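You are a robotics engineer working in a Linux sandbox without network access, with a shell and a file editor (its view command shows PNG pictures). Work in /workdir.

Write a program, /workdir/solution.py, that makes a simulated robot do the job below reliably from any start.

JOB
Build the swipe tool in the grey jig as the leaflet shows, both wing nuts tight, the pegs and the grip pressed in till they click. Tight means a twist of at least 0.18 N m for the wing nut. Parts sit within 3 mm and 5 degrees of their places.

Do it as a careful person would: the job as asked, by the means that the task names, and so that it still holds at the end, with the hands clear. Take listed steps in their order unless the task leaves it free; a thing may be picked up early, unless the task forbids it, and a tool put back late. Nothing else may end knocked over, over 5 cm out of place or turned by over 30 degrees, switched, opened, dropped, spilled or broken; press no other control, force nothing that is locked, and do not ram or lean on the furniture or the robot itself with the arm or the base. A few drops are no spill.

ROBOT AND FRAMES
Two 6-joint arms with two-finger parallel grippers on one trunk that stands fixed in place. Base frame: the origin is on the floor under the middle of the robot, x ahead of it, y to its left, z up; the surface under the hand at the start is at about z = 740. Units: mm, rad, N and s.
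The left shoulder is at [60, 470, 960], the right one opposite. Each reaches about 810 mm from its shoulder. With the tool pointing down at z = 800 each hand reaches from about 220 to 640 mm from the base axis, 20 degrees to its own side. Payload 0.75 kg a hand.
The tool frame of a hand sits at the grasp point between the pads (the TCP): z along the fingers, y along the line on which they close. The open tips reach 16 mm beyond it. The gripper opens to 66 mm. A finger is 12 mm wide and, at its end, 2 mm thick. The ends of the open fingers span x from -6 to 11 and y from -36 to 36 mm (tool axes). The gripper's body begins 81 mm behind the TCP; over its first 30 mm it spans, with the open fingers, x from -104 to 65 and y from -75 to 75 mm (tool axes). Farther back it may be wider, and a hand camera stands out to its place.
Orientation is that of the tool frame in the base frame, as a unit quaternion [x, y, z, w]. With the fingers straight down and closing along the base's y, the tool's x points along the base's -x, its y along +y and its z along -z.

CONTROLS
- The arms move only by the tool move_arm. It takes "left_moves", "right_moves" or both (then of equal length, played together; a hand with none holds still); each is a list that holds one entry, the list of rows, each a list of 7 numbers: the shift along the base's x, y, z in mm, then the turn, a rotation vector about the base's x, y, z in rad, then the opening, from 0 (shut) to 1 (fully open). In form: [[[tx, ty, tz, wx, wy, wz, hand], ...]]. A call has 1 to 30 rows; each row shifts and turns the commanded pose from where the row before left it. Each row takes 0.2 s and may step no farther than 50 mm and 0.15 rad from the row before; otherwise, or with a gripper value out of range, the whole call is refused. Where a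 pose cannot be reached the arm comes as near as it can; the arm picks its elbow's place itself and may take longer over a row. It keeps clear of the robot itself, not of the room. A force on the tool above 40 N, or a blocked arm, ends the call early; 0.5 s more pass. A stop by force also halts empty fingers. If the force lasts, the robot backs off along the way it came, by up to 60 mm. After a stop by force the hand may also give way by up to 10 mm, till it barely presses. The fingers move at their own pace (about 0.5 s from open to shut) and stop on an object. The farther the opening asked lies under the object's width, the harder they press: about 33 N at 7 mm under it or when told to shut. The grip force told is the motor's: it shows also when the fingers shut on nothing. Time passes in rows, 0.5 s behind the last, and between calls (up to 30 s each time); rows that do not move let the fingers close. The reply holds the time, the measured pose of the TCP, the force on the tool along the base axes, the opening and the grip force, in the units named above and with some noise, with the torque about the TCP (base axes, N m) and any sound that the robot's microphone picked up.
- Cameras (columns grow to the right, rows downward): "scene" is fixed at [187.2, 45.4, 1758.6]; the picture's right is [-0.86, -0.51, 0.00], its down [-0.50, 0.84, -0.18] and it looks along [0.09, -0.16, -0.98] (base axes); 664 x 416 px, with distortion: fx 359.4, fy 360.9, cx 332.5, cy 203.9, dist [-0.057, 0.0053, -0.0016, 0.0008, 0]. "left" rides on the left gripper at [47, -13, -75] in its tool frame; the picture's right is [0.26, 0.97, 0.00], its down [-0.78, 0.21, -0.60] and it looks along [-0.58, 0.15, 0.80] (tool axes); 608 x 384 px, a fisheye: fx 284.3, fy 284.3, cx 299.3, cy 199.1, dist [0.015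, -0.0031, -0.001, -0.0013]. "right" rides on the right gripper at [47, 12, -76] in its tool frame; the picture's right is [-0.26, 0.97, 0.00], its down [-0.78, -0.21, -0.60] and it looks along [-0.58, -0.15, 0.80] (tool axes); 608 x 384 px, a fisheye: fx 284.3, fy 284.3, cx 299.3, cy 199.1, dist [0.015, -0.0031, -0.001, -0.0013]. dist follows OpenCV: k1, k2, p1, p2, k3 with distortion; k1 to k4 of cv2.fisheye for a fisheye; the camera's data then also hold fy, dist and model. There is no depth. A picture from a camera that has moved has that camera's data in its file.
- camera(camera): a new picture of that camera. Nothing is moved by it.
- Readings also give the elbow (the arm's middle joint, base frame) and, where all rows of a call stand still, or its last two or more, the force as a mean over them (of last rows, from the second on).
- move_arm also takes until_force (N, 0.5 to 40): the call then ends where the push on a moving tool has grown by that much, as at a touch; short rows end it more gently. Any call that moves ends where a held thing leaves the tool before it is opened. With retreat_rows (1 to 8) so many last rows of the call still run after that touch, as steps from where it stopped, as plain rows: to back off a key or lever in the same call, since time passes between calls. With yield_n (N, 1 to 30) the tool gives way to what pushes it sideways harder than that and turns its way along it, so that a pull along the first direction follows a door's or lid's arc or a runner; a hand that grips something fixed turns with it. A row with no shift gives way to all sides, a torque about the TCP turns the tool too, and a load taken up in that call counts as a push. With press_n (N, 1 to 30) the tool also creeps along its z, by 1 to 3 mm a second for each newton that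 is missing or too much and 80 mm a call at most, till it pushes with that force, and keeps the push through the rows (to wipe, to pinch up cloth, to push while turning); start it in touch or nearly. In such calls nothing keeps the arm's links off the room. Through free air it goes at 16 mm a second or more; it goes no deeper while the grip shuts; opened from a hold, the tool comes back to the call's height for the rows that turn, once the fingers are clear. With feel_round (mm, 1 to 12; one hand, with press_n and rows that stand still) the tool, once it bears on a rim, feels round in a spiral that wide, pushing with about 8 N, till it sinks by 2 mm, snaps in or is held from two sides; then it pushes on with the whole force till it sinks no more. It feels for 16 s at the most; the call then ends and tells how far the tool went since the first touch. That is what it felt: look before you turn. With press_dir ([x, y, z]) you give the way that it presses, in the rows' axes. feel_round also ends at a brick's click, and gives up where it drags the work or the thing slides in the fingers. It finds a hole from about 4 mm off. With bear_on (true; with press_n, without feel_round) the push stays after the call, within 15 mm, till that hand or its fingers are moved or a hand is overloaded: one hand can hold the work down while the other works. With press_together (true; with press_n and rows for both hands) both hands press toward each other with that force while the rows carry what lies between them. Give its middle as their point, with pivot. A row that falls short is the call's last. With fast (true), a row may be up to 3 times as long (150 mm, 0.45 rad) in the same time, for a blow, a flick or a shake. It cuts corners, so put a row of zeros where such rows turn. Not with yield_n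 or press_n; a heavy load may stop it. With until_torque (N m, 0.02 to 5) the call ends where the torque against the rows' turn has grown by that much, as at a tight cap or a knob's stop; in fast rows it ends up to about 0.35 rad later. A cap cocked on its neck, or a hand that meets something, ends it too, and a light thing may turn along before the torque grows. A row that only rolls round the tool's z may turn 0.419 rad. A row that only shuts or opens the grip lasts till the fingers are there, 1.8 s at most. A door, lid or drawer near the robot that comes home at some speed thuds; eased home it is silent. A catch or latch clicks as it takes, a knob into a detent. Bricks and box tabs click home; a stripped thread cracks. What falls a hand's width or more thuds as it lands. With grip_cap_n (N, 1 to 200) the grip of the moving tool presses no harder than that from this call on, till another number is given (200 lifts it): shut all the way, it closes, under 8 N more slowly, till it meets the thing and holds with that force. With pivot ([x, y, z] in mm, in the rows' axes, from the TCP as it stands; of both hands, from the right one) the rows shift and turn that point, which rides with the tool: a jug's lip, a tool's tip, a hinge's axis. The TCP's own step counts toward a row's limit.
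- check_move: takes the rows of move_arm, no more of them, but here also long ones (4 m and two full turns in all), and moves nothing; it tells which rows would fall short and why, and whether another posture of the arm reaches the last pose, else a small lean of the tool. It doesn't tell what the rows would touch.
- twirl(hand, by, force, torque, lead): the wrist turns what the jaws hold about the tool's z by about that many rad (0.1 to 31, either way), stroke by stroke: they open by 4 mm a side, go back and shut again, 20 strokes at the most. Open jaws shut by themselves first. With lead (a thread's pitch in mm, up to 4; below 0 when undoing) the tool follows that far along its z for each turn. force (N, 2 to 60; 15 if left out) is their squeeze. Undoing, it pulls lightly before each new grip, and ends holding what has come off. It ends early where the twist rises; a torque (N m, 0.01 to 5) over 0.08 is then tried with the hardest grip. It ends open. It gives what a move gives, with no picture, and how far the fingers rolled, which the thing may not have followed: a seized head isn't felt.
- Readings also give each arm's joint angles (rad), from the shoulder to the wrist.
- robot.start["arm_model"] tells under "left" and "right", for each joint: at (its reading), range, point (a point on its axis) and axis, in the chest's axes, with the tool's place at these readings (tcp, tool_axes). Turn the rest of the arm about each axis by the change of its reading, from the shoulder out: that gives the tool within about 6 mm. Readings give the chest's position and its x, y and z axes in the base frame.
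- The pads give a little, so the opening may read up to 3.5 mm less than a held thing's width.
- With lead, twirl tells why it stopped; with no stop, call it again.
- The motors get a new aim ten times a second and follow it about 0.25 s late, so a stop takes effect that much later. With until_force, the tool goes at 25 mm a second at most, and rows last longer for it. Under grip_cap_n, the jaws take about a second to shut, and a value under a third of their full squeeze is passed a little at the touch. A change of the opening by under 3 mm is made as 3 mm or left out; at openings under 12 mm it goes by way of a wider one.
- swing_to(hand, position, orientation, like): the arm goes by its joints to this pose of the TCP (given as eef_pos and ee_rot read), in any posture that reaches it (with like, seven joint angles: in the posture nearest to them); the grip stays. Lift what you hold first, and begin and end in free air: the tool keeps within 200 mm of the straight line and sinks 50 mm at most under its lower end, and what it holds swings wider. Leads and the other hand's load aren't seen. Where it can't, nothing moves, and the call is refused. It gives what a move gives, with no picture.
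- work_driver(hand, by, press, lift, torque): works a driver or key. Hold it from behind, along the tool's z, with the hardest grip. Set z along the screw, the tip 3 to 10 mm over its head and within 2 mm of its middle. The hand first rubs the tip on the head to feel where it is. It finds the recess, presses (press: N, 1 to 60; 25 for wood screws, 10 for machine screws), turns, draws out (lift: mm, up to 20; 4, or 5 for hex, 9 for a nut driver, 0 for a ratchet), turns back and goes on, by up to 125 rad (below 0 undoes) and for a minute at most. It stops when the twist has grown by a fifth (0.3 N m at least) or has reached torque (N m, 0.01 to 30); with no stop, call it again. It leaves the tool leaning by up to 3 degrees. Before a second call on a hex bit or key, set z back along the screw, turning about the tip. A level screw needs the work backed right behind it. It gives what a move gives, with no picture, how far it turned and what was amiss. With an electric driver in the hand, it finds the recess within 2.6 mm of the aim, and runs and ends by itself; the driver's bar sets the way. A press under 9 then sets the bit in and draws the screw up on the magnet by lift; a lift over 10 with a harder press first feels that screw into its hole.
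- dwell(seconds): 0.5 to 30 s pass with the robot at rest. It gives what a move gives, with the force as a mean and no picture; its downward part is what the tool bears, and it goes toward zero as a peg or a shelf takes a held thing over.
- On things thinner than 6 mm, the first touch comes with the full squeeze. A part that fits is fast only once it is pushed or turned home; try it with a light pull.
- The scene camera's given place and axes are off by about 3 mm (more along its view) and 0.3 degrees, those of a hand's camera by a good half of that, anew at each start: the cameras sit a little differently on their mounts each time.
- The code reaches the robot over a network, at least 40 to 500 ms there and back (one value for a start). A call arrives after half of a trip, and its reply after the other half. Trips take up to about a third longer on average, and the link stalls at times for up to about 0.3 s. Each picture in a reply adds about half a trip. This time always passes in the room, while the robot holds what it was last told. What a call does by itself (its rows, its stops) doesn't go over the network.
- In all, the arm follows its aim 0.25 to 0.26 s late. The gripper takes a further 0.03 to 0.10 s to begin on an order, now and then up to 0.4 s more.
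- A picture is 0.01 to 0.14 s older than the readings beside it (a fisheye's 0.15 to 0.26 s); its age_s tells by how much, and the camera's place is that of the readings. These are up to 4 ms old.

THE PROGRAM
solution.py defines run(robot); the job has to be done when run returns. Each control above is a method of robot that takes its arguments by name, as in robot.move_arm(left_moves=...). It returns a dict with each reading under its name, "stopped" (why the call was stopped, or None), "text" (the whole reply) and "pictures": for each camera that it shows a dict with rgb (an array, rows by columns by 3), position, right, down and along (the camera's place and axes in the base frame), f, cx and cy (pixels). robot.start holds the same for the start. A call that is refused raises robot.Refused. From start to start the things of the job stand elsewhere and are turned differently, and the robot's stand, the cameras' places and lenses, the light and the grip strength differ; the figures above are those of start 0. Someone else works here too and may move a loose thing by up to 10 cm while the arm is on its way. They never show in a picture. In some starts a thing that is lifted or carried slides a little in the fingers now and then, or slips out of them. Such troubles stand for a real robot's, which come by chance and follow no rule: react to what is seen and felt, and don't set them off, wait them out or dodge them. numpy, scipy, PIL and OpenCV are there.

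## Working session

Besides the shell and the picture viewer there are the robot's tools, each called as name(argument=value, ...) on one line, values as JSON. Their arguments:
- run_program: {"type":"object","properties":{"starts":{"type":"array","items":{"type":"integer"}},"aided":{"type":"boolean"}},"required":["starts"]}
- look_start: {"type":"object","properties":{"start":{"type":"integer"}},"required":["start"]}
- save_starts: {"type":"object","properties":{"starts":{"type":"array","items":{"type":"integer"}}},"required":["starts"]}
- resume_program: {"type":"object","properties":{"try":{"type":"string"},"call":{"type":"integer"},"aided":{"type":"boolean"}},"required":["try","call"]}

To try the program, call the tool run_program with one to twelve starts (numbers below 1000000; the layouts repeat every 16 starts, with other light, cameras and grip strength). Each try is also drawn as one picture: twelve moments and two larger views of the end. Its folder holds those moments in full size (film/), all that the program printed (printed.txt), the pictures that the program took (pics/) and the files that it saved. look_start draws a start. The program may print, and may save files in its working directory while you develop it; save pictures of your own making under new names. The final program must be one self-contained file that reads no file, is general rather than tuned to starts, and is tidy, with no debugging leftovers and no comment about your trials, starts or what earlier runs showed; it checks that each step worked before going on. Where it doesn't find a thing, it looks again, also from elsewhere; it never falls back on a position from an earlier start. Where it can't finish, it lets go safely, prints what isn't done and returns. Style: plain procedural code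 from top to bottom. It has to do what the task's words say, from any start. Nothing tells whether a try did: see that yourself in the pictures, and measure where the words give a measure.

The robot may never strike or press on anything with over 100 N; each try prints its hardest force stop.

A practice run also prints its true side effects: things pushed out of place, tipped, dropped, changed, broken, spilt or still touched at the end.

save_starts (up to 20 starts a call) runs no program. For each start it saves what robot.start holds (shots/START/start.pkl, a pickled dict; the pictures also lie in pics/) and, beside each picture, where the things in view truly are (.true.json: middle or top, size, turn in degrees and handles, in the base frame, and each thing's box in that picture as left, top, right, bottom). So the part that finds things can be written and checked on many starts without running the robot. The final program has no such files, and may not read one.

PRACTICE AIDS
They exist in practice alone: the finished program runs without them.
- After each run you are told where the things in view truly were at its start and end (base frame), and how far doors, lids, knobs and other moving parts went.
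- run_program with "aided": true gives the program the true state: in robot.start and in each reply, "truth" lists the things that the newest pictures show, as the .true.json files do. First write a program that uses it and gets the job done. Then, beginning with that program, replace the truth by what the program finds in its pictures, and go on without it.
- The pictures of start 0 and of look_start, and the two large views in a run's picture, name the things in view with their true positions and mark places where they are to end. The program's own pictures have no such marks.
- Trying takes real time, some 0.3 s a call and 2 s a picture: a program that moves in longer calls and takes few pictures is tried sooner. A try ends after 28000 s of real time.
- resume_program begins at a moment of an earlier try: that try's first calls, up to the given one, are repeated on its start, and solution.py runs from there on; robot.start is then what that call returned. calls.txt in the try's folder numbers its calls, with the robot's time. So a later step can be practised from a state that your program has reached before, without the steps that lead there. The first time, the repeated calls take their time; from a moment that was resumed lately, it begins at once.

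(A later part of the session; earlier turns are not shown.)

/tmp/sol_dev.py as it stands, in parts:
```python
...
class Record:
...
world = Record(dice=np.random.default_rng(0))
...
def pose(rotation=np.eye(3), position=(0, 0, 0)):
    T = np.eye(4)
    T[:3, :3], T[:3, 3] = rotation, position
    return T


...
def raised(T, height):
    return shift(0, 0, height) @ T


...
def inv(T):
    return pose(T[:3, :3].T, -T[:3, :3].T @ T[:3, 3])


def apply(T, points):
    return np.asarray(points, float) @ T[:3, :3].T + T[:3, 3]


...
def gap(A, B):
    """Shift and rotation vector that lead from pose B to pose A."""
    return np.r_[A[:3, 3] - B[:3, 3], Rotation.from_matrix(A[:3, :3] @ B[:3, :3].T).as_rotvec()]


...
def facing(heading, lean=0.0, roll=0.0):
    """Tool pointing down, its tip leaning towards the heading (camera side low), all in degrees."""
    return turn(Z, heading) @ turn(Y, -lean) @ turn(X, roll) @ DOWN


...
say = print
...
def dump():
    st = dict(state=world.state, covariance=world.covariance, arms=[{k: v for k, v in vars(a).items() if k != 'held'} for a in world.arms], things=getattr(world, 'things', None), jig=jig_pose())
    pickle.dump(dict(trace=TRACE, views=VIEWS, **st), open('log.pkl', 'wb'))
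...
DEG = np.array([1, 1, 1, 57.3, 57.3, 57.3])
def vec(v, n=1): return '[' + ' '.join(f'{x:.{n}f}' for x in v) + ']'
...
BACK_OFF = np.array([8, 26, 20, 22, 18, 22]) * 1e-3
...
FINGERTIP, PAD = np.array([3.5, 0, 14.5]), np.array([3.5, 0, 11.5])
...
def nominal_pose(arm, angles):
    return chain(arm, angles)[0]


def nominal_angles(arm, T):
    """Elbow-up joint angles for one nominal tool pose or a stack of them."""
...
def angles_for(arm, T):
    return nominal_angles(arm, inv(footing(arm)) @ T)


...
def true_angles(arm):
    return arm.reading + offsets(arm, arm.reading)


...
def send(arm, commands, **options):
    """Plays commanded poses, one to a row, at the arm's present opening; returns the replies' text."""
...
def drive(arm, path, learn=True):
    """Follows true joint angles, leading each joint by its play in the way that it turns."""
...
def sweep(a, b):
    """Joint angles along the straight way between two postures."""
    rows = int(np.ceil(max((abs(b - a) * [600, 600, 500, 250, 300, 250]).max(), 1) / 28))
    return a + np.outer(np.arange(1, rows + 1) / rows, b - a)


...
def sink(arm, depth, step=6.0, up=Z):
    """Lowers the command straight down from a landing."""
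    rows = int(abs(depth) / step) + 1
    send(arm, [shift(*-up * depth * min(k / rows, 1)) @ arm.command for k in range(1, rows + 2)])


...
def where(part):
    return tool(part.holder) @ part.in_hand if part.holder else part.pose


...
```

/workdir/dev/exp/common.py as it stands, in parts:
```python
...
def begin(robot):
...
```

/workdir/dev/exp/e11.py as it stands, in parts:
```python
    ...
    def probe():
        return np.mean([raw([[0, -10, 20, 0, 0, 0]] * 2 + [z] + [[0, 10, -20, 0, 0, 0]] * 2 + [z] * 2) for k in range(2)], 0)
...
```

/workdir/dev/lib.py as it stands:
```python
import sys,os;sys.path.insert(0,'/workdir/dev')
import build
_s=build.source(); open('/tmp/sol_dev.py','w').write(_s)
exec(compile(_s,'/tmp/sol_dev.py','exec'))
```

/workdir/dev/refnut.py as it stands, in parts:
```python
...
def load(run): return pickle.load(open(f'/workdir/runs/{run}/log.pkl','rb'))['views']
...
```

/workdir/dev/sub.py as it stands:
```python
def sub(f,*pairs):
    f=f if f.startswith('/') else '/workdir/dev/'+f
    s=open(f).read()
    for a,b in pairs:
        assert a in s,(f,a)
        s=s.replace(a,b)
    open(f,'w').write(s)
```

```bash
cd /workdir/dev; cat > /tmp/t.py <<'E'
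exec(open('/workdir/dev/lib.py').read())
L=pickle.load(open('/workdir/runs/029_start41/log.pkl','rb'))
tr=L['trace']; arms={a['name']:Record(**a) for a in L['arms']}
for v in (120,123,126,129):
    c=L['views'][v]['call']; P=L['views'][v]['paddle']
    for k in range(c-3,c+11):
        t=tr[k]; a=arms[t['arm']]; r=t['reply']
        q=nominal_angles(a,t['command'])
        print(k,len(t['rows']),'t',r['time_s'],'q',vec(t['reading'],2),'cmd-read',vec(1e3*(q-t['reading']),1),'way',vec(t['way'],0),'pad',vec(apply(inv(P)@t['tool'],PAD)))
    print()
E
python3 /tmp/t.py; head -30 exp/e9.py; grep -l "creep\|dither" exp/*.py
```

```text
239 6 t 956.5 q [0.67 1.05 0.90 0.29 0.99 2.26] cmd-read [-0.5 -49.8 17.4 1.2 -8.1 2.6] way [-1 -1 1 -1 -1 1] pad [-1.2 -36.7 41.7]
240 5 t 959.3 q [0.68 1.05 0.89 0.27 0.99 2.26] cmd-read [-0.6 -14.3 8.4 9.4 -3.0 -6.8] way [1 1 1 1 -1 -1] pad [-0.2 -33.8 44.9]
241 5 t 961.3 q [0.67 1.06 0.88 0.28 1.00 2.25] cmd-read [1.7 -15.9 11.8 1.7 -10.7 3.0] way [1 1 1 1 -1 -1] pad [-0.6 -35.7 38.0]
242 5 t 963.9 q [0.67 1.07 0.89 0.28 0.99 2.26] cmd-read [2.8 -12.8 11.8 4.1 -11.8 -0.1] way [1 1 1 1 -1 -1] pad [0.6 -36.3 35.1]
243 5 t 965.8 q [0.67 1.07 0.89 0.27 0.98 2.26] cmd-read [2.9 -13.6 12.4 5.8 -11.3 0.7] way [1 1 1 1 -1 -1] pad [0.6 -36.3 33.8]
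244 5 t 967.7 q [0.67 1.07 0.89 0.28 0.98 2.26] cmd-read [1.5 -14.1 14.2 4.4 -10.0 -2.3] way [1 1 1 1 -1 -1] pad [0.3 -34.9 33.8]
245 5 t 969.6 q [0.67 1.07 0.89 0.27 0.98 2.26] cmd-read [1.9 -13.8 13.1 11.7 -11.7 -4.6] way [1 1 1 1 -1 -1] pad [0.4 -36.7 33.0]
246 5 t 971.5 q [0.67 1.07 0.89 0.28 0.98 2.25] cmd-read [2.3 -17.3 10.8 3.1 -7.8 2.4] way [1 1 1 1 -1 -1] pad [-0.7 -35.8 30.7]
247 5 t 973.4 q [0.67 1.07 0.89 0.27 0.99 2.27] cmd-read [-0.1 -15.7 14.7 9.4 -13.7 -9.8] way [1 1 1 1 -1 -1] pad [-0.8 -35.3 33.0]
248 5 t 975.3 q [0.67 1.07 0.88 0.27 0.99 2.26] cmd-read [-0.7 -16.3 20.6 12.5 -15.6 -11.3] way [1 1 1 1 -1 -1] pad [0.5 -34.8 34.3]
249 5 t 977.2 q [0.67 1.08 0.88 0.28 0.99 2.25] cmd-read [3.1 -22.6 27.4 5.9 -20.3 0.0] way [1 1 1 1 -1 -1] pad [1.2 -35.6 32.4]
250 2 t 978.5 q [0.67 1.08 0.88 0.28 0.98 2.25] cmd-read [2.6 -17.7 25.4 3.0 -17.2 -0.6] way [1 1 1 1 -1 -1] pad [1.5 -34.6 30.9]
251 2 t 979.8 q [0.67 1.08 0.88 0.28 0.97 2.25] cmd-read [1.5 -12.4 26.7 3.3 -17.4 -2.7] way [1 1 1 1 -1 -1] pad [2.0 -33.4 30.5]
252 3 t 982.2 q [0.67 1.04 0.88 0.28 1.01 2.26] cmd-read [2.1 -45.7 0.1 1.3 -3.1 4.1] way [0 -1 -1 -1 1 1] pad [-0.4 -35.3 48.2]

253 3 t 983.7 q [0.66 1.01 0.96 0.36 0.93 2.19] cmd-read [-3.7 -51.2 22.0 11.7 -18.3 -8.8] way [-1 -1 1 1 -1 -1] pad [-1.3 -34.5 50.3]
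254 5 t 986.5 q [0.65 1.01 0.99 0.37 0.88 2.18] cmd-read [4.4 -13.0 9.2 5.1 -9.3 -3.1] way [1 1 1 1 -1 -1] pad [1.3 -35.4 46.1]
255 5 t 988.3 q [0.65 1.03 0.97 0.37 0.89 2.18] cmd-read [4.2 -15.4 12.5 3.1 -14.6 -0.3] way [1 1 1 1 -1 -1] pad [-0.3 -34.8 37.6]
256 5 t 991.0 q [0.66 1.03 0.99 0.37 0.88 2.18] cmd-read [1.6 -12.3 6.1 4.6 -10.7 -1.9] way [1 1 1 1 -1 -1] pad [-2.3 -35.0 33.1]
257 5 t 992.9 q [0.66 1.03 0.99 0.37 0.87 2.17] cmd-read [3.0 -10.5 5.5 5.4 -6.3 -1.2] way [1 1 1 1 -1 -1] pad [-0.1 -35.5 34.1]
258 5 t 994.8 q [0.66 1.03 0.99 0.37 0.88 2.18] cmd-read [3.0 -9.3 3.8 7.4 -7.8 -3.7] way [1 1 1 1 -1 -1] pad [-0.7 -36.1 33.7]
259 5 t 996.7 q [0.66 1.03 0.99 0.37 0.87 2.18] cmd-read [1.8 -6.3 -0.5 9.6 -3.7 -2.8] way [1 1 1 1 -1 -1] pad [-1.0 -35.9 33.8]
260 5 t 998.7 q [0.66 1.04 0.98 0.37 0.88 2.17] cmd-read [3.0 -12.4 9.7 5.8 -11.9 -0.9] way [1 1 1 1 -1 -1] pad [-0.4 -35.0 33.1]
261 5 t 1000.5 q [0.66 1.04 0.97 0.37 0.89 2.18] cmd-read [2.7 -20.4 17.9 7.7 -17.9 -5.4] way [1 1 1 1 -1 -1] pad [-0.7 -35.0 30.6]
262 5 t 1002.5 q [0.66 1.03 0.99 0.37 0.88 2.17] cmd-read [2.2 -14.3 4.5 3.5 -8.1 1.5] way [1 1 1 1 -1 -1] pad [-1.9 -35.6 31.3]
263 5 t 1004.5 q [0.66 1.04 0.98 0.37 0.89 2.18] cmd-read [1.2 -18.2 12.0 6.1 -17.4 -2.4] way [1 1 1 1 -1 -1] pad [-2.1 -35.2 31.4]
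264 2 t 1005.7 q [0.66 1.04 0.98 0.37 0.88 2.17] cmd-read [0.5 -12.9 13.8 7.2 -19.9 -5.2] way [1 1 1 1 -1 -1] pad [-1.7 -34.4 31.0]
265 2 t 1007.0 q [0.66 1.04 0.98 0.37 0.87 2.17] cmd-read [-0.6 -9.7 16.3 7.5 -13.1 -4.9] way [1 1 1 1 -1 -1] pad [0.3 -32.6 30.1]
266 3 t 1009.6 q [0.66 1.00 0.98 0.37 0.90 2.19] cmd-read [2.2 -44.7 1.8 -2.3 -1.1 6.1] way [0 -1 -1 -1 1 1] pad [-1.2 -34.4 49.1]

267 2 t 1011.0 q [0.66 0.99 1.02 0.37 0.85 2.16] cmd-read [3.3 -50.1 21.3 3.2 -21.9 -1.8] way [1 -1 1 -1 -1 -1] pad [-0.7 -35.6 47.7]
268 5 t 1013.9 q [0.66 0.98 1.06 0.41 0.78 2.11] cmd-read [0.6 -13.4 10.7 13.7 -7.9 -7.2] way [1 1 1 1 -1 -1] pad [1.0 -34.4 42.5]
269 5 t 1015.9 q [0.65 1.00 1.06 0.42 0.79 2.10] cmd-read [4.8 -15.6 10.4 2.5 -9.1 4.4] way [1 1 1 1 -1 -1] pad [0.5 -35.8 33.8]
270 5 t 1018.6 q [0.66 1.01 1.05 0.42 0.78 2.11] cmd-read [-0.1 -14.1 14.6 7.2 -12.2 -8.4] way [1 1 1 1 -1 -1] pad [-0.0 -33.1 31.4]
271 5 t 1020.5 q [0.65 1.01 1.05 0.42 0.78 2.10] cmd-read [3.2 -14.6 17.5 7.1 -13.8 -2.7] way [1 1 1 1 -1 -1] pad [2.0 -34.9 31.1]
272 5 t 1022.5 q [0.65 1.01 1.05 0.42 0.78 2.10] cmd-read [5.5 -15.1 20.7 7.9 -18.3 -1.8] way [1 1 1 1 -1 -1] pad [2.5 -35.9 31.0]
273 5 t 1024.4 q [0.65 1.01 1.06 0.42 0.77 2.10] cmd-read [2.9 -12.2 12.0 4.3 -14.3 -0.3] way [1 1 1 1 -1 -1] pad [-0.6 -35.3 29.8]
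274 5 t 1026.4 q [0.65 1.01 1.06 0.42 0.77 2.10] cmd-read [4.3 -10.3 12.1 7.3 -12.1 -1.7] way [1 1 1 1 -1 -1] pad [1.3 -35.9 30.9]
275 5 t 1028.3 q [0.65 1.01 1.05 0.41 0.78 2.12] cmd-read [3.3 -15.5 24.1 13.7 -20.0 -13.7] way [1 1 1 1 -1 -1] pad [2.0 -34.6 31.1]
276 5 t 1030.2 q [0.65 1.01 1.06 0.42 0.77 2.10] cmd-read [2.0 -12.0 9.0 5.9 -8.7 -2.0] way [1 1 1 1 -1 -1] pad [-0.7 -35.3 29.1]
277 5 t 1032.1 q [0.65 1.01 1.06 0.42 0.77 2.10] cmd-read [4.1 -10.6 11.9 8.4 -10.4 -3.7] way [1 1 1 1 -1 -1] pad [1.3 -35.8 30.8]
278 2 t 1034.0 q [0.65 1.01 1.06 0.43 0.77 2.10] cmd-read [1.9 -9.0 14.0 6.7 -12.2 -2.9] way [1 1 1 1 -1 -1] pad [0.7 -34.2 28.4]
279 2 t 1035.4 q [0.66 1.01 1.06 0.43 0.76 2.09] cmd-read [0.4 -3.5 13.5 5.7 -11.3 -0.1] way [1 1 1 1 -1 -1] pad [0.8 -32.9 27.7]
280 3 t 1037.9 q [0.66 0.97 1.07 0.41 0.79 2.12] cmd-read [1.8 -43.8 7.4 8.1 -8.8 -2.1] way [1 -1 -1 -1 1 1] pad [-1.4 -33.8 48.4]

282 5 t 1042.0 q [0.68 0.98 1.06 0.32 0.77 2.19] cmd-read [3.4 -14.6 10.9 4.8 -11.6 1.0] way [1 1 1 1 -1 -1] pad [0.5 -34.3 43.8]
283 5 t 1044.0 q [0.68 0.99 1.05 0.31 0.78 2.21] cmd-read [-0.8 -15.0 10.9 13.3 -8.4 -11.6] way [1 1 1 1 -1 -1] pad [-0.9 -33.3 35.9]
284 5 t 1045.9 q [0.68 1.00 1.05 0.32 0.78 2.20] cmd-read [1.6 -16.9 15.0 10.5 -10.0 -8.6] way [1 1 1 1 -1 -1] pad [0.7 -34.2 35.7]
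285 5 t 1048.5 q [0.67 1.00 1.06 0.33 0.77 2.18] cmd-read [3.4 -12.8 7.2 3.4 -5.7 -1.1] way [1 1 1 1 -1 -1] pad [0.2 -35.9 31.9]
286 5 t 1050.5 q [0.67 1.00 1.05 0.32 0.77 2.19] cmd-read [1.0 -16.4 14.9 12.9 -8.9 -9.1] way [1 1 1 1 -1 -1] pad [0.7 -34.8 31.5]
287 5 t 1052.4 q [0.67 1.01 1.04 0.32 0.78 2.20] cmd-read [0.6 -21.4 26.6 12.4 -18.8 -12.9] way [1 1 1 1 -1 -1] pad [0.8 -33.7 31.7]
288 5 t 1054.4 q [0.67 1.00 1.06 0.33 0.77 2.19] cmd-read [1.5 -16.5 16.1 11.5 -10.8 -8.3] way [1 1 1 1 -1 -1] pad [0.2 -35.5 31.5]
289 2 t 1055.8 q [0.67 1.01 1.05 0.33 0.76 2.19] cmd-read [1.5 -16.7 19.7 10.1 -14.4 -8.5] way [1 1 1 1 -1 -1] pad [0.3 -35.0 28.3]
290 2 t 1057.1 q [0.67 1.01 1.06 0.33 0.76 2.19] cmd-read [0.1 -9.4 18.6 11.6 -15.2 -14.9] way [1 1 1 1 -1 -1] pad [0.4 -34.1 28.2]
291 3 t 1059.5 q [0.68 0.97 1.06 0.32 0.79 2.21] cmd-read [3.9 -46.2 7.2 3.4 -8.3 0.5] way [1 -1 -1 -1 1 1] pad [-1.8 -35.7 47.5]
292 2 t 1060.8 q [0.67 0.97 1.05 0.32 0.82 2.19] cmd-read [-1.9 -21.1 -3.2 1.3 -2.4 -2.3] way [-1 1 -1 0 1 -1] pad [-2.2 -36.3 50.6]
293 5 t 1063.7 q [0.67 0.98 1.05 0.33 0.79 2.18] cmd-read [1.8 -14.2 11.3 11.0 -10.3 -5.9] way [1 1 1 1 -1 -1] pad [0.7 -34.2 43.8]
294 5 t 1065.6 q [0.67 1.00 1.05 0.33 0.78 2.18] cmd-read [2.4 -14.5 5.5 6.0 -1.0 0.4] way [1 1 1 1 -1 -1] pad [-0.0 -34.6 34.8]
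295 5 t 1068.3 q [0.67 1.02 1.03 0.33 0.80 2.18] cmd-read [1.5 -21.5 20.8 10.3 -13.6 -10.8] way [1 1 1 1 -1 -1] pad [0.1 -32.6 31.2]

@guarded
def run(robot):
    left, right = begin(robot)
    for name, z, x, w, force in (('sheet', 0, 16, 56, 10), ('rubber', 2, 0, 20, 15), ('bar', 5, 0, 22, 25)):
        part = part_named(name); world.tag = name
        set_fingers(left, 66)
        refine(part, watch(left, part.pose[:3, 3], (30, -60, 100), (15, 15, 0), 150))
        opts = [(h, l) for h in (90, -90) for l in range(-45, 56, 5)]
        thick = part.shape.boxes[0][0][2]
        grasps = np.array([reaching((x, 0, thick), h, l, 4.5 + thick) for h, l in opts])
        goals = [paddle_pose() @ shift(0, 0, z + 6) @ spin(Z, a) for a in ((0,) if name == 'sheet' else (0, 180))]
        s, a, b, k, arm, goal = choose([left], part, grasps, np.array([abs(l - 10) * .05 for h, l in opts]), goals, min(66, w + 16), w + 6)
        print(name, opts[k], s, a, b)
        pick(arm, part, grasps[k], min(66, w + 16), force)
        see_in_hand(arm); tell(name)
        at = lambda h: raised(goal, h - z - 6) @ inv(part.in_hand)
        travel(arm, at(45)); see_in_hand(arm)
        move(arm, at(29), 10); see_in_hand(arm)
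        watch(right, apply(paddle_pose(), (0, -20, 20)), (0,), (60,), 110)
        checkpoint(name + '_over')
        for n, off in enumerate([(0, 0), (0, 0), (.7, 0), (-.7, 0), (0, .7), (0, -.7)]):
            S = shift(*off, 0)
            e = settle(arm, S @ at(27.5), 0.6, point=part.in_hand[:3, 3], lever=36); see_in_hand(arm)
            print('  over', round(e, 2), rel(part))
            move(arm, S @ at(21), 2, free=False)
            print('  down', rel(part), F(arm)); see_in_hand(arm); print('  seen', rel(part)); look(right)
            if rel(part)[2] < 23: break
            move(arm, S @ at(28))
        move(arm, at(z + 6), 3, free=False); print('  low', rel(part), F(arm)); see_in_hand(arm); look(right); tell(name, 'paddle')
        release(arm, min(66, w + 8)); move(arm, raised(tool(arm), 50)); look(right); tell(name, 'paddle')
```

```bash
cd /workdir/dev; cat > exp/probe2.py <<'E'
@guarded
def run(robot):
    begin(robot)
    arm=world.arms[1]; out={}
    T=pose(facing(38,0),(495,-61,860))
    q=angles_for(arm,T); say(q)
    drive(arm,sweep(true_angles(arm),q))
    back = angles_for(arm, raised(T, 14)) - q
    back = np.where(back < 0, -1, 1) * np.maximum(abs(back), BACK_OFF)
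    def rec(name):
        out.setdefault(name,[]).append(np.r_[gap(nominal_pose(arm,arm.reading),arm.command),arm.reading,nominal_angles(arm,arm.command),gap(nominal_pose(arm,arm.reading),T)])
    def go(*s): drive(arm,q+np.outer(s,back),learn=False)
    for k in range(14):
        go(1,1,.45,0); rec('A')
        if k<6:
            for n in range(4): send(arm,[arm.command]*2); rec('A hold %d'%n)
        elif k<12:
            for n in range(8): sink(arm,1); rec('A sink %d'%n)
    for k in range(12): go(1,1,.6,.35,.2,.1,.04,0); rec('B')
    for k in range(12): go(1,1,0); rec('C')
    for k in range(12): go(1,1); go(.45,0); rec('D')
    for k in range(12): go(1,1,.45,0,0,0,0,0,0); rec('E')
    for k in range(12): go(1,1,*np.linspace(.8,0,17)); rec('F')
    pickle.dump(out,open('probe.pkl','wb'))
    for n,v in out.items():
        v=np.array(v); say(n,vec(v[:,18:].mean(0)*DEG,2),'sd',vec(v[:,18:].std(0)*DEG,2),'joint sd',vec(1e3*v[:,6:12].std(0),1))
E
python3 build.py probe2
```

```text
2010 lines
```

run_program(starts=[41])

```text
start 41: the program ran to its end; ended at 271 s after 159 calls; force stops 0; side effects: none; picture: runs/030_start41/film.png
truly, at the start (base frame, mm): swipe sheet middle [388.0, 251.0, 761.0], turned 3.0 degrees; rubber strip middle [391.0, 191.0, 761.0], turned 3.0 degrees; clamp bar middle [393.0, 138.0, 763.0], turned 3.0 degrees; wing nut middle [475.0, -157.0, 746.0], turned -177.0 degrees; wing nut middle [396.0, -367.0, 747.0], turned 82.0 degrees; guide peg middle [358.0, -301.0, 747.0], turned -68.0 degrees; guide peg middle [302.0, -217.0, 747.0], turned -67.0 degrees; teal grip middle [647.0, -258.0, 751.0], turned 5.0 degrees; strip rest middle [390.0, 201.0, 750.0], turned -87.0 degrees; swipe paddle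 middle [428.0, -25.0, 768.0], turned -90.0 degrees; parts block middle [437.0, -228.0, 750.0], turned -94.0 degrees; leaflet middle [655.0, 94.0, 873.0], turned -85.0 degrees
truly, at the end (base frame, mm): swipe sheet middle [388.0, 251.0, 761.0], turned 3.0 degrees; rubber strip middle [391.0, 191.0, 761.0], turned 3.0 degrees; clamp bar middle [393.0, 138.0, 763.0], turned 3.0 degrees; wing nut middle [475.0, -157.0, 746.0], turned -177.0 degrees; wing nut middle [396.0, -367.0, 747.0], turned 82.0 degrees; guide peg middle [358.0, -301.0, 747.0], turned -68.0 degrees; guide peg middle [302.0, -217.0, 747.0], turned -67.0 degrees; teal grip middle [647.0, -258.0, 751.0], turned 5.0 degrees; swipe paddle middle [428.0, -25.0, 768.0], turned -90.0 degrees; parts block middle [437.0, -228.0, 750.0], turned -94.0 degrees; leaflet middle [655.0, 94.0, 873.0], turned -85.0 degrees; strip rest middle [390.0, 201.0, 750.0], turned -87.0 degrees
[0.76 1.36 0.09 0.   1.69 0.09]
A [-3.86 0.48 -0.49 0.01 0.81 0.79] sd [3.22 1.56 5.75 0.28 0.51 0.54] joint sd [3.7 18.9 45.7 5.5 22.7 5.6]
A hold 0 [-0.15 -1.08 0.82 0.01 0.33 0.17] sd [0.76 0.69 6.50 0.37 0.25 0.24] joint sd [0.9 9.6 31.1 3.0 18.7 3.6]
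A hold 1 [-0.05 -1.03 0.92 0.04 0.30 0.17] sd [0.78 0.73 6.41 0.33 0.22 0.24] joint sd [0.9 14.1 45.7 3.1 27.0 3.5]
A hold 2 [0.02 -1.07 1.03 0.03 0.27 0.17] sd [0.78 0.75 6.26 0.36 0.24 0.24] joint sd [0.9 9.3 32.9 3.2 20.3 3.5]
A hold 3 [0.08 -1.00 1.15 0.02 0.25 0.17] sd [0.78 0.73 6.12 0.36 0.27 0.24] joint sd [1.1 9.8 31.9 3.6 19.4 3.4]
A sink 0 [-6.92 1.30 -3.20 -0.08 1.23 1.23] sd [0.57 0.60 4.28 0.24 0.36 0.09] joint sd [0.7 7.8 8.3 1.7 5.4 1.9]
A sink 1 [-6.73 1.43 -3.02 -0.07 1.21 1.21] sd [0.40 0.35 3.99 0.22 0.31 0.10] joint sd [0.4 10.9 13.0 1.4 8.1 1.9]
A sink 2 [-6.78 1.33 -5.17 -0.05 1.21 1.21] sd [0.80 0.63 4.55 0.23 0.36 0.10] joint sd [0.4 4.2 13.6 1.5 8.1 1.8]
A sink 3 [-6.93 1.25 -6.45 -0.10 1.22 1.23] sd [0.83 0.81 5.22 0.26 0.36 0.09] joint sd [0.7 4.8 20.2 1.7 11.8 2.0]
A sink 4 [-7.13 1.00 -8.52 -0.21 1.36 1.23] sd [0.55 0.65 3.85 0.17 0.30 0.09] joint sd [0.8 4.9 13.6 1.8 7.7 1.9]
A sink 5 [-7.08 1.02 -9.32 -0.16 1.28 1.21] sd [0.41 0.57 2.60 0.10 0.22 0.10] joint sd [0.8 4.6 13.2 2.2 7.3 1.9]
A sink 6 [-6.40 1.52 -7.47 0.01 1.15 1.19] sd [0.60 0.63 3.18 0.18 0.23 0.05] joint sd [0.6 4.1 16.2 1.3 8.9 1.0]
A sink 7 [-6.37 1.38 -8.08 -0.01 1.13 1.19] sd [0.71 0.77 4.11 0.20 0.29 0.05] joint sd [0.8 4.3 19.1 1.8 11.0 1.1]
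B [-7.65 1.77 -2.84 -0.01 1.39 1.45] sd [0.62 0.90 4.53 0.25 0.28 0.09] joint sd [0.8 12.3 29.8 2.4 17.0 1.3]
C [-6.80 1.04 -2.42 -0.05 1.40 1.28] sd [1.23 0.86 4.75 0.27 0.33 0.11] joint sd [1.4 14.0 38.8 2.1 21.7 2.0]
D [-7.05 1.15 -5.04 -0.13 1.56 1.33] sd [0.67 0.69 3.49 0.23 0.21 0.10] joint sd [1.1 14.8 30.4 2.5 15.9 1.9]
E [-6.70 1.39 -0.03 0.12 1.24 1.34] sd [1.14 0.77 4.98 0.23 0.35 0.12] joint sd [1.3 7.5 26.6 1.9 14.9 2.0]
F [-7.37 2.07 -1.13 0.22 1.07 1.43] sd [0.61 0.54 3.18 0.19 0.35 0.18] joint sd [1.1 13.5 26.5 2.5 17.6 3.6]
```

```bash
cd /workdir/dev; python3 - <<'E'
from sub import sub
sub('exp/probe2.py',("T=pose(facing(38,0),(495,-61,860))","T=raised(nominal_pose(arm,np.array([0.67,1.03,1.0,0.3,0.9,2.2])),40)"))
E
python3 build.py probe2
```

```text
2010 lines
```

run_program(starts=[41])

```text
start 41: the program ran to its end; ended at 269 s after 159 calls; force stops 0; side effects: none; picture: runs/031_start41/film.png
truly, at the start (base frame, mm): swipe sheet middle [388.0, 251.0, 761.0], turned 3.0 degrees; rubber strip middle [391.0, 191.0, 761.0], turned 3.0 degrees; clamp bar middle [393.0, 138.0, 763.0], turned 3.0 degrees; wing nut middle [475.0, -157.0, 746.0], turned -177.0 degrees; wing nut middle [396.0, -367.0, 747.0], turned 82.0 degrees; guide peg middle [358.0, -301.0, 747.0], turned -68.0 degrees; guide peg middle [302.0, -217.0, 747.0], turned -67.0 degrees; teal grip middle [647.0, -258.0, 751.0], turned 5.0 degrees; strip rest middle [390.0, 201.0, 750.0], turned -87.0 degrees; swipe paddle middle [428.0, -25.0, 768.0], turned -90.0 degrees; parts block middle [437.0, -228.0, 750.0], turned -94.0 degrees; leaflet middle [655.0, 94.0, 873.0], turned -85.0 degrees
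truly, at the end (base frame, mm): swipe sheet middle [388.0, 251.0, 761.0], turned 3.0 degrees; rubber strip middle [391.0, 191.0, 761.0], turned 3.0 degrees; clamp bar middle [393.0, 138.0, 763.0], turned 3.0 degrees; wing nut middle [475.0, -157.0, 746.0], turned -177.0 degrees; wing nut middle [396.0, -367.0, 747.0], turned 82.0 degrees; guide peg middle [358.0, -301.0, 747.0], turned -68.0 degrees; guide peg middle [302.0, -217.0, 747.0], turned -67.0 degrees; teal grip middle [647.0, -258.0, 751.0], turned 5.0 degrees; swipe paddle middle [428.0, -25.0, 768.0], turned -90.0 degrees; parts block middle [437.0, -228.0, 750.0], turned -94.0 degrees; leaflet middle [655.0, 94.0, 873.0], turned -85.0 degrees; strip rest middle [390.0, 201.0, 750.0], turned -87.0 degrees
[0.67 0.97 0.98 0.28 0.98 2.23]
A [-0.51 -1.30 -1.75 -0.26 0.06 -0.11] sd [1.01 0.96 1.19 0.12 0.16 0.08] joint sd [1.5 3.5 7.0 1.8 3.8 1.8]
A hold 0 [-0.53 -1.97 -2.74 -0.33 0.15 -0.12] sd [1.29 0.98 1.38 0.16 0.20 0.12] joint sd [0.9 3.2 7.6 1.7 3.6 1.6]
A hold 1 [-0.60 -2.07 -2.97 -0.33 0.18 -0.18] sd [1.22 1.02 1.35 0.16 0.17 0.09] joint sd [1.2 3.7 8.1 2.1 3.7 1.8]
A hold 2 [-0.70 -2.19 -3.22 -0.33 0.18 -0.17] sd [1.23 1.00 1.31 0.12 0.19 0.06] joint sd [1.1 3.8 8.1 2.2 3.6 1.4]
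A hold 3 [-0.72 -2.29 -3.47 -0.34 0.20 -0.17] sd [1.24 0.98 1.23 0.12 0.19 0.06] joint sd [1.0 3.7 8.1 2.1 3.8 1.2]
A sink 0 [-0.95 -1.26 -3.34 -0.35 0.14 -0.07] sd [0.46 0.51 0.58 0.08 0.06 0.10] joint sd [1.4 1.2 3.2 1.5 3.8 1.2]
A sink 1 [-0.90 -1.29 -3.99 -0.30 0.14 -0.08] sd [0.51 0.55 0.79 0.11 0.17 0.09] joint sd [1.8 2.3 3.6 2.3 4.1 1.5]
A sink 2 [-0.95 -1.24 -4.87 -0.33 0.16 -0.05] sd [0.47 0.53 0.68 0.05 0.13 0.07] joint sd [1.4 2.1 2.8 0.9 2.8 1.2]
A sink 3 [-0.82 -1.47 -6.07 -0.33 0.14 -0.05] sd [0.36 0.40 0.60 0.08 0.10 0.08] joint sd [1.1 1.4 3.2 1.5 3.5 1.1]
A sink 4 [-0.98 -1.71 -7.04 -0.35 0.14 -0.08] sd [0.29 0.49 0.59 0.04 0.14 0.06] joint sd [1.0 1.1 2.2 1.7 2.2 0.6]
A sink 5 [-1.07 -1.82 -7.86 -0.37 0.20 -0.03] sd [0.41 0.51 0.63 0.11 0.11 0.09] joint sd [1.1 0.9 1.4 1.9 1.3 1.4]
A sink 6 [-0.82 -1.84 -8.66 -0.35 0.14 -0.08] sd [0.33 0.54 0.30 0.09 0.08 0.09] joint sd [0.8 0.8 1.5 1.2 1.6 1.0]
A sink 7 [-0.93 -1.87 -9.77 -0.38 0.19 -0.05] sd [0.41 0.52 0.64 0.08 0.10 0.08] joint sd [1.0 0.6 1.2 1.1 1.6 1.2]
B [-1.15 -1.33 -2.36 -0.42 0.04 -0.05] sd [0.51 0.41 0.81 0.13 0.22 0.10] joint sd [1.4 3.9 5.7 3.9 4.8 3.6]
C [-0.17 -1.38 -1.15 -0.17 -0.01 -0.16] sd [1.21 0.93 0.76 0.09 0.10 0.13] joint sd [2.1 3.9 7.7 2.4 4.7 3.1]
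D [-0.14 -1.13 -1.14 -0.23 -0.06 -0.07] sd [0.80 0.58 0.82 0.11 0.11 0.12] joint sd [1.2 3.4 5.4 2.7 3.2 3.8]
E [-0.95 -1.81 -1.85 -0.33 0.01 0.02] sd [0.75 0.75 1.11 0.13 0.14 0.06] joint sd [1.2 1.5 4.6 2.8 4.0 2.6]
F [-1.05 -1.55 -2.63 -0.27 0.47 -0.02] sd [0.52 0.57 1.14 0.09 0.38 0.18] joint sd [1.8 2.0 2.6 5.0 4.4 2.7]
```

```bash
cd /workdir/dev; cat > /tmp/t.py <<'E'
import pickle,numpy as np
np.set_printoptions(precision=1,suppress=True,linewidth=200)
o=pickle.load(open('/workdir/runs/031_start41/probe.pkl','rb'))
D=np.array([1,1,1,57.3,57.3,57.3])
for n in ['A','B','F']:
    print(n)
    for v in o[n]: print(v[18:21],1e3*(v[12:18]-v[6:12]))
print('holds')
for k in range(3):
    for n in ['A']+['A hold %d'%i for i in range(4)]: v=o[n][k];print(v[18:21],1e3*(v[12:18]-v[6:12]))
    print()
for k in range(3):
    for n in ['A sink %d'%i for i in range(8)]: v=o[n][k];print(v[18:21],1e3*(v[12:18]-v[6:12]))
    print()
E
python3 /tmp/t.py
```

```text
A
[-0.8 -2.  -0.6] [ -3.1 -10.4   6.    7.7  -5.9  -5.4]
[ 0.6 -0.8 -1.1] [ -3.2 -16.4  15.2   7.9  -6.7  -7.6]
[-1.5 -2.3 -3.6] [ -4.3 -13.1   1.    9.8   0.2  -7.2]
[-1.6 -3.2 -3.8] [ -1.1 -12.7  -1.2   2.4  -1.3  -4.9]
[-1.3 -2.7 -4.2] [ -2.1 -18.    8.5   6.4  -9.4  -5. ]
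[ 2.  -0.4 -1.4] [ -1.4 -20.8  21.8   5.1  -7.8  -4.8]
[-0.3  0.  -1.2] [ -5.5 -18.6  19.6   9.7 -12.5 -10.3]
[ 0.1 -0.7 -2. ] [ -3.3 -16.7  12.3   5.4  -3.9  -7.1]
[ 0.5 -1.1 -1.4] [ -2.3 -18.6  18.8   6.8 -12.4  -8.4]
[ 0.1 -1.5 -0.6] [ -2.7 -12.9  10.3   7.5  -5.8  -5.1]
[-1.5 -0.6 -1.6] [ -5.9 -11.8   4.6   7.5  -0.6  -7.1]
[-0.5 -0.5 -1.2] [ -4.9 -15.6  13.6   8.6  -7.9  -8.2]
[-1.  -0.4 -0.9] [ -5.1 -14.   11.3   6.5  -7.2 -10. ]
[-1.4 -2.2 -0.6] [-3.6 -8.1  1.4  7.8 -3.4 -8.3]
B
[-1.7 -1.7 -0.9] [-6.  -7.3 -0.9 12.   1.  -9. ]
[-0.  -0.7 -2.9] [ -3.4 -23.3  22.9   7.5 -16.2  -5.9]
[-1.  -1.5 -2.9] [ -4.8 -16.8  10.9  11.1  -7.8  -7.3]
[-2.  -1.4 -3.5] [ -4.6 -14.1   2.6   4.8  -1.   -4.1]
[-1.6 -1.4 -2.1] [ -5.8 -13.8   7.9  11.6  -7.  -12.7]
[-1.2 -1.8 -2.1] [ -6.1 -11.2   3.   15.1  -0.4 -12.1]
[-1.5 -1.9 -3.5] [ -3.5 -18.1  11.3   7.1 -11.6  -7.3]
[-1.  -1.1 -0.8] [ -6.8 -10.3   5.5  15.2  -1.7 -12. ]
[-1.  -1.7 -2.3] [ -4.8 -15.1   9.7  11.9  -7.8 -13.4]
[-1.  -0.5 -2.4] [ -7.  -15.5   9.7  13.1  -3.  -11.3]
[-0.7 -1.3 -2.3] [ -3.3 -16.3  11.1   5.8  -7.4  -4.8]
[-0.7 -1.1 -2.3] [ -2.8 -15.7   9.3   2.7  -4.8  -2.4]
F
[-0.8 -1.3 -2.1] [ -2.5 -16.4  11.7   3.   -9.2   1.3]
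[-0.8 -0.8 -1.9] [ -4.7 -15.5  11.    7.7  -6.1  -2.6]
[-0.9 -1.7 -3.2] [ -2.3 -17.4   9.9   3.5  -7.4  -5.4]
[-0.9 -1.2 -2.5] [ -5.  -15.9  10.3  10.3  -6.1  -5.6]
[-0.4 -1.1 -2.3] [ -4.  -18.6  16.1   9.1 -11.4  -7.9]
[-0.7 -1.6 -1.2] [ -1.4 -17.   16.4   2.3 -16.9  -3.1]
[-0.3 -0.9 -0.4] [ -3.4 -15.6  16.5   6.9 -13.3  -7. ]
[-1.2 -2.6 -4.2] [  0.6 -20.   11.4  -2.6 -13.3  -4.6]
[-1.3 -1.9 -3.4] [ -0.4 -20.7  15.5  -2.1 -17.1  -2.4]
[-1.2 -2.  -2.9] [ -0.4 -19.5  15.1  -1.3 -17.1  -8.5]
[-2.4 -2.5 -4.7] [ -0.2 -20.8  11.4  -3.9 -17.3  -2.2]
[-1.3 -1.1 -2.5] [ -0.9 -20.1  17.   -4.3 -17.4  -2. ]
holds
[-0.8 -2.  -0.6] [ -3.1 -10.4   6.    7.7  -5.9  -5.4]
[-0.9 -2.1 -0.9] [ -2.3 -11.9   7.6   5.7  -8.6  -4.1]
[-0.9 -2.5 -1.2] [ -1.9 -11.2   5.2   5.7  -6.8  -6. ]
[-1.  -2.6 -1.5] [ -1.8 -11.1   4.    5.4  -5.7  -5.6]
[-1.1 -2.7 -1.9] [ -1.8 -12.4   5.4   5.9  -7.7  -6.1]

[ 0.6 -0.8 -1.1] [ -3.2 -16.4  15.2   7.9  -6.7  -7.6]
[ 0.5 -0.9 -1.5] [ -3.2 -18.   17.1   8.4  -9.3  -6.7]
[ 0.2 -0.8 -1.6] [ -3.8 -17.2  15.3   8.7  -7.8 -10. ]
[ 0.1 -1.  -1.9] [ -3.6 -16.9  13.7   8.5  -6.6  -9.4]
[ 0.3 -1.3 -2.2] [ -2.9 -17.3  13.2   8.2  -6.   -8.4]

[-1.5 -2.3 -3.6] [ -4.3 -13.1   1.    9.8   0.2  -7.2]
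[-1.5 -2.4 -3.8] [ -4.2 -13.2   0.5   9.6   0.8  -6.9]
[-1.5 -2.5 -4. ] [ -4.  -13.3  -0.1   9.5   1.4  -6.5]
[-1.7 -2.7 -4.1] [ -4.  -12.4  -2.1   9.2   2.5  -6. ]
[-1.7 -2.8 -4.3] [ -3.8 -12.5  -2.7   9.1   3.1  -5.7]

[-1.  -0.8 -3.1] [ -5.1 -17.3  14.4   9.4 -10.7  -9.1]
[-0.9 -0.8 -3.5] [ -4.3 -15.7  12.9   6.4  -9.4  -6.7]
[-1.  -0.7 -4.7] [ -4.5 -16.   12.6   6.4  -8.9  -6.8]
[-1.3 -1.2 -6.4] [ -4.9 -16.1  11.    9.   -8.7  -8.2]
[-1.1 -1.8 -6.5] [ -3.8 -14.   10.2   9.  -10.2  -7.5]
[-1.3 -2.1 -8.7] [ -3.6 -15.8   9.7   9.  -10.   -7. ]
[-0.9 -2.  -9.2] [ -3.3 -15.2  10.    9.1  -9.   -8.1]
[ -1.3  -2.3 -11. ] [ -3.3 -15.9   8.8   8.8  -9.1  -6.4]

[-1.  -1.2 -4.2] [ -3.9 -15.3   5.6   4.9  -0.3  -7.9]
[-1.1 -1.4 -4.6] [ -3.7 -13.7   4.7   5.   -1.   -8. ]
[-1.1 -1.5 -5.7] [ -3.6 -16.4  10.2   6.5  -7.9  -8.3]
[-1.1 -1.7 -6.6] [ -3.3 -13.3   4.    4.9  -1.2  -6. ]
[-1.4 -1.8 -7.8] [ -3.5 -15.1   7.3   6.2  -6.5  -7.7]
[-1.3 -1.8 -8. ] [ -3.4 -14.2   8.5   6.6  -8.5  -8.3]
[-0.8 -1.7 -8.5] [ -2.9 -13.7   8.9   6.2  -7.3  -9.2]
[-1.1 -1.8 -9.7] [ -3.2 -14.4   9.9   6.8  -9.8  -8.5]

[-0.2 -1.8 -2.9] [ -2.1 -17.1  14.3   6.7 -11.7  -7.8]
[ 0.1 -1.8 -4. ] [ -1.  -17.1  13.3   3.5  -9.4  -4.7]
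[-0.1 -1.6 -5.1] [ -2.3 -18.1  15.6   6.9 -11.9  -8.1]
[-0.2 -1.8 -5.9] [ -2.1 -15.9  11.7   6.1  -8.4  -6.9]
[-0.5 -1.9 -7.2] [ -2.3 -16.5  12.2   6.6 -10.1  -7.6]
[-0.3 -1.8 -7.7] [ -1.5 -15.6  11.6   3.7  -9.1  -5.2]
[-0.3 -2.  -8.3] [ -1.9 -14.3  10.9   6.2  -9.2  -7. ]
[-0.2 -2.1 -9.1] [ -1.6 -14.1  11.2   6.3  -9.7  -6.9]
```

```bash
cd /workdir/dev; cat > /tmp/t.py <<'E'
import pickle,numpy as np
np.set_printoptions(precision=2,suppress=True,linewidth=200)
o=pickle.load(open('/workdir/runs/031_start41/probe.pkl','rb'))
D=np.array([1,1,1,57.3,57.3,57.3])
for n in ['E','F']:
    print(n)
    for v in o[n]: print(v[:6]*D,v[18:]*D)
L=pickle.load(open('/workdir/runs/031_start41/log.pkl','rb'))
t=L['trace'][-1]; print(np.array(t['rows'])*[1,1,1,1e3,1e3,1e3,1]); print(t['reply']['text'])
E
python3 /tmp/t.py
```

```text
E
[-2.66 -0.5  -5.72 -1.04  0.6   0.1 ] [-2.33 -2.49 -1.72 -0.68  0.27 -0.06]
[-0.96 -0.1  -5.62 -0.56  0.4   0.15] [-0.63 -2.09 -1.62 -0.2   0.06 -0.01]
[-0.56  1.4  -4.32 -0.66  0.13  0.27] [-0.23 -0.59 -0.32 -0.29 -0.2   0.11]
[-1.46  1.4  -5.12 -0.56  0.37  0.31] [-1.13 -0.59 -1.12 -0.2   0.04  0.15]
[-1.66  1.2  -5.12 -0.56  0.4   0.15] [-1.33 -0.79 -1.12 -0.2   0.06 -0.01]
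[-2.06  0.3  -8.22 -0.81  0.33  0.13] [-1.73 -1.69 -4.22 -0.44 -0.   -0.02]
[-0.26 -0.5  -5.02 -0.75  0.08  0.18] [ 0.07 -2.49 -1.02 -0.39 -0.26  0.02]
[-0.46  0.4  -5.02 -0.65  0.32  0.13] [-0.13 -1.59 -1.02 -0.28 -0.01 -0.02]
[-1.26 -0.   -5.72 -0.64  0.48  0.16] [-0.93 -1.99 -1.72 -0.27  0.15  0.  ]
[-2.36 -0.6  -7.62 -0.56  0.4   0.15] [-2.03 -2.59 -3.62 -0.2   0.06 -0.01]
[-0.56 -0.8  -5.72 -0.74  0.23  0.2 ] [-0.23 -2.79 -1.72 -0.38 -0.1   0.05]
[-1.06 -0.   -6.92 -0.72  0.41  0.15] [-0.73 -1.99 -2.92 -0.36  0.07 -0.01]
F
[-1.16  0.7  -6.12 -0.57  0.52  0.42] [-0.83 -1.29 -2.12 -0.2   0.19  0.26]
[-1.16  1.2  -5.92 -0.66  0.28  0.38] [-0.83 -0.79 -1.92 -0.3  -0.05  0.22]
[-1.26  0.3  -7.22 -0.62  0.67  0.03] [-0.93 -1.69 -3.22 -0.26  0.34 -0.13]
[-1.26  0.8  -6.52 -0.8   0.3   0.29] [-0.93 -1.19 -2.52 -0.44 -0.03  0.14]
[-0.76  0.9  -6.32 -0.79  0.49  0.16] [-0.43 -1.09 -2.32 -0.43  0.16  0.  ]
[-1.06  0.4  -5.22 -0.61  0.8   0.22] [-0.73 -1.59 -1.22 -0.25  0.47  0.06]
[-0.66  1.1  -4.42 -0.64  0.48  0.16] [-0.33 -0.89 -0.42 -0.27  0.15  0.  ]
[-1.56 -0.6  -8.22 -0.58  1.19 -0.14] [-1.23 -2.59 -4.22 -0.22  0.85 -0.29]
[-1.66  0.1  -7.42 -0.6   1.15  0.11] [-1.33 -1.89 -3.42 -0.23  0.81 -0.05]
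[-1.56 -0.   -6.92 -0.59  1.2  -0.21] [-1.23 -1.99 -2.92 -0.23  0.87 -0.37]
[-2.76 -0.5  -8.72 -0.67  1.4   0.08] [-2.43 -2.49 -4.72 -0.31  1.07 -0.09]
[-1.66  0.9  -6.52 -0.43  1.14  0.11] [-1.33 -1.09 -2.52 -0.07  0.8  -0.05]
[[  2.1   7.6  36.5  11.8 -39.8   8.3   1. ]
 [ -0.   -0.    0.    0.   -0.    0.    1. ]
 [ -1.8  -5.3 -21.  -14.2  26.8  -6.1   1. ]
 [ -0.   -0.1  -1.    0.2   0.8  -0.1   1. ]
 [ -0.   -0.2  -1.    0.1   0.8  -0.1   1. ]
 [ -0.1  -0.1  -0.9   0.2   0.8  -0.2   1. ]
 [  0.   -0.1  -1.    0.1   0.9  -0.1   1. ]
 [  0.   -0.2  -1.    0.2   0.8  -0.1   1. ]
 [  0.   -0.1  -0.9   0.1   0.8  -0.2   1. ]
 [ -0.   -0.1  -1.    0.2   0.8  -0.1   1. ]
 [ -0.   -0.2  -1.    0.1   0.8  -0.1   1. ]
 [ -0.   -0.1  -0.9   0.2   0.8  -0.2   1. ]
 [ -0.1  -0.2  -1.    0.1   0.8  -0.1   1. ]
 [  0.   -0.1  -1.    0.2   0.8  -0.2   1. ]
 [ -0.   -0.2  -0.9   0.1   0.9  -0.1   1. ]
 [ -0.   -0.1  -1.    0.2   0.8  -0.2   1. ]
 [ -0.1  -0.2  -1.    0.1   0.8  -0.2   1. ]
 [  0.   -0.1  -0.9   0.1   0.8  -0.1   1. ]
 [ -0.   -0.2  -1.    0.2   0.8  -0.2   1. ]
 [ -0.    0.    0.   -0.   -0.   -0.    1. ]]
time_s: 268.8
left_eef_pos: [339.0, 96.3, 1008.3]
left_ee_rot: [0.002, 1.0, 0.008, -0.006]
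left_wrist_force: [0.2, -0.6, -0.4]
left_torque: [-0.01, -0.01, -0.03]
left_width: 66.0
left_grip_force: 0.1
left_joint angles: [0.93, 0.396, 0.0, 1.196, 0.0, 1.571, 0.925]
left_elbow: [162.0, 333.0, 1214.1]
right_eef_pos: [481.9, -77.2, 832.9]
right_ee_rot: [0.74, 0.653, 0.115, -0.115]
right_wrist_force: [1.4, 1.2, 3.5]
right_torque: [-0.28, 0.21, 0.1]
right_width: 66.0
right_grip_force: 0.0
right_joint angles: [0.667, 0.777, 0.0, 1.168, 0.29, 0.995, 2.227]
right_elbow: [259.0, -314.2, 1132.0]
right joints allow a turn about the tool's z of: [0.698, -5.236]
chest position: [0.1, -0.2, 960.0]
chest axes: [[1.0, 0.0, 0.0], [0.0, 1.0, 0.0], [0.0, 0.0, 1.0]]
```

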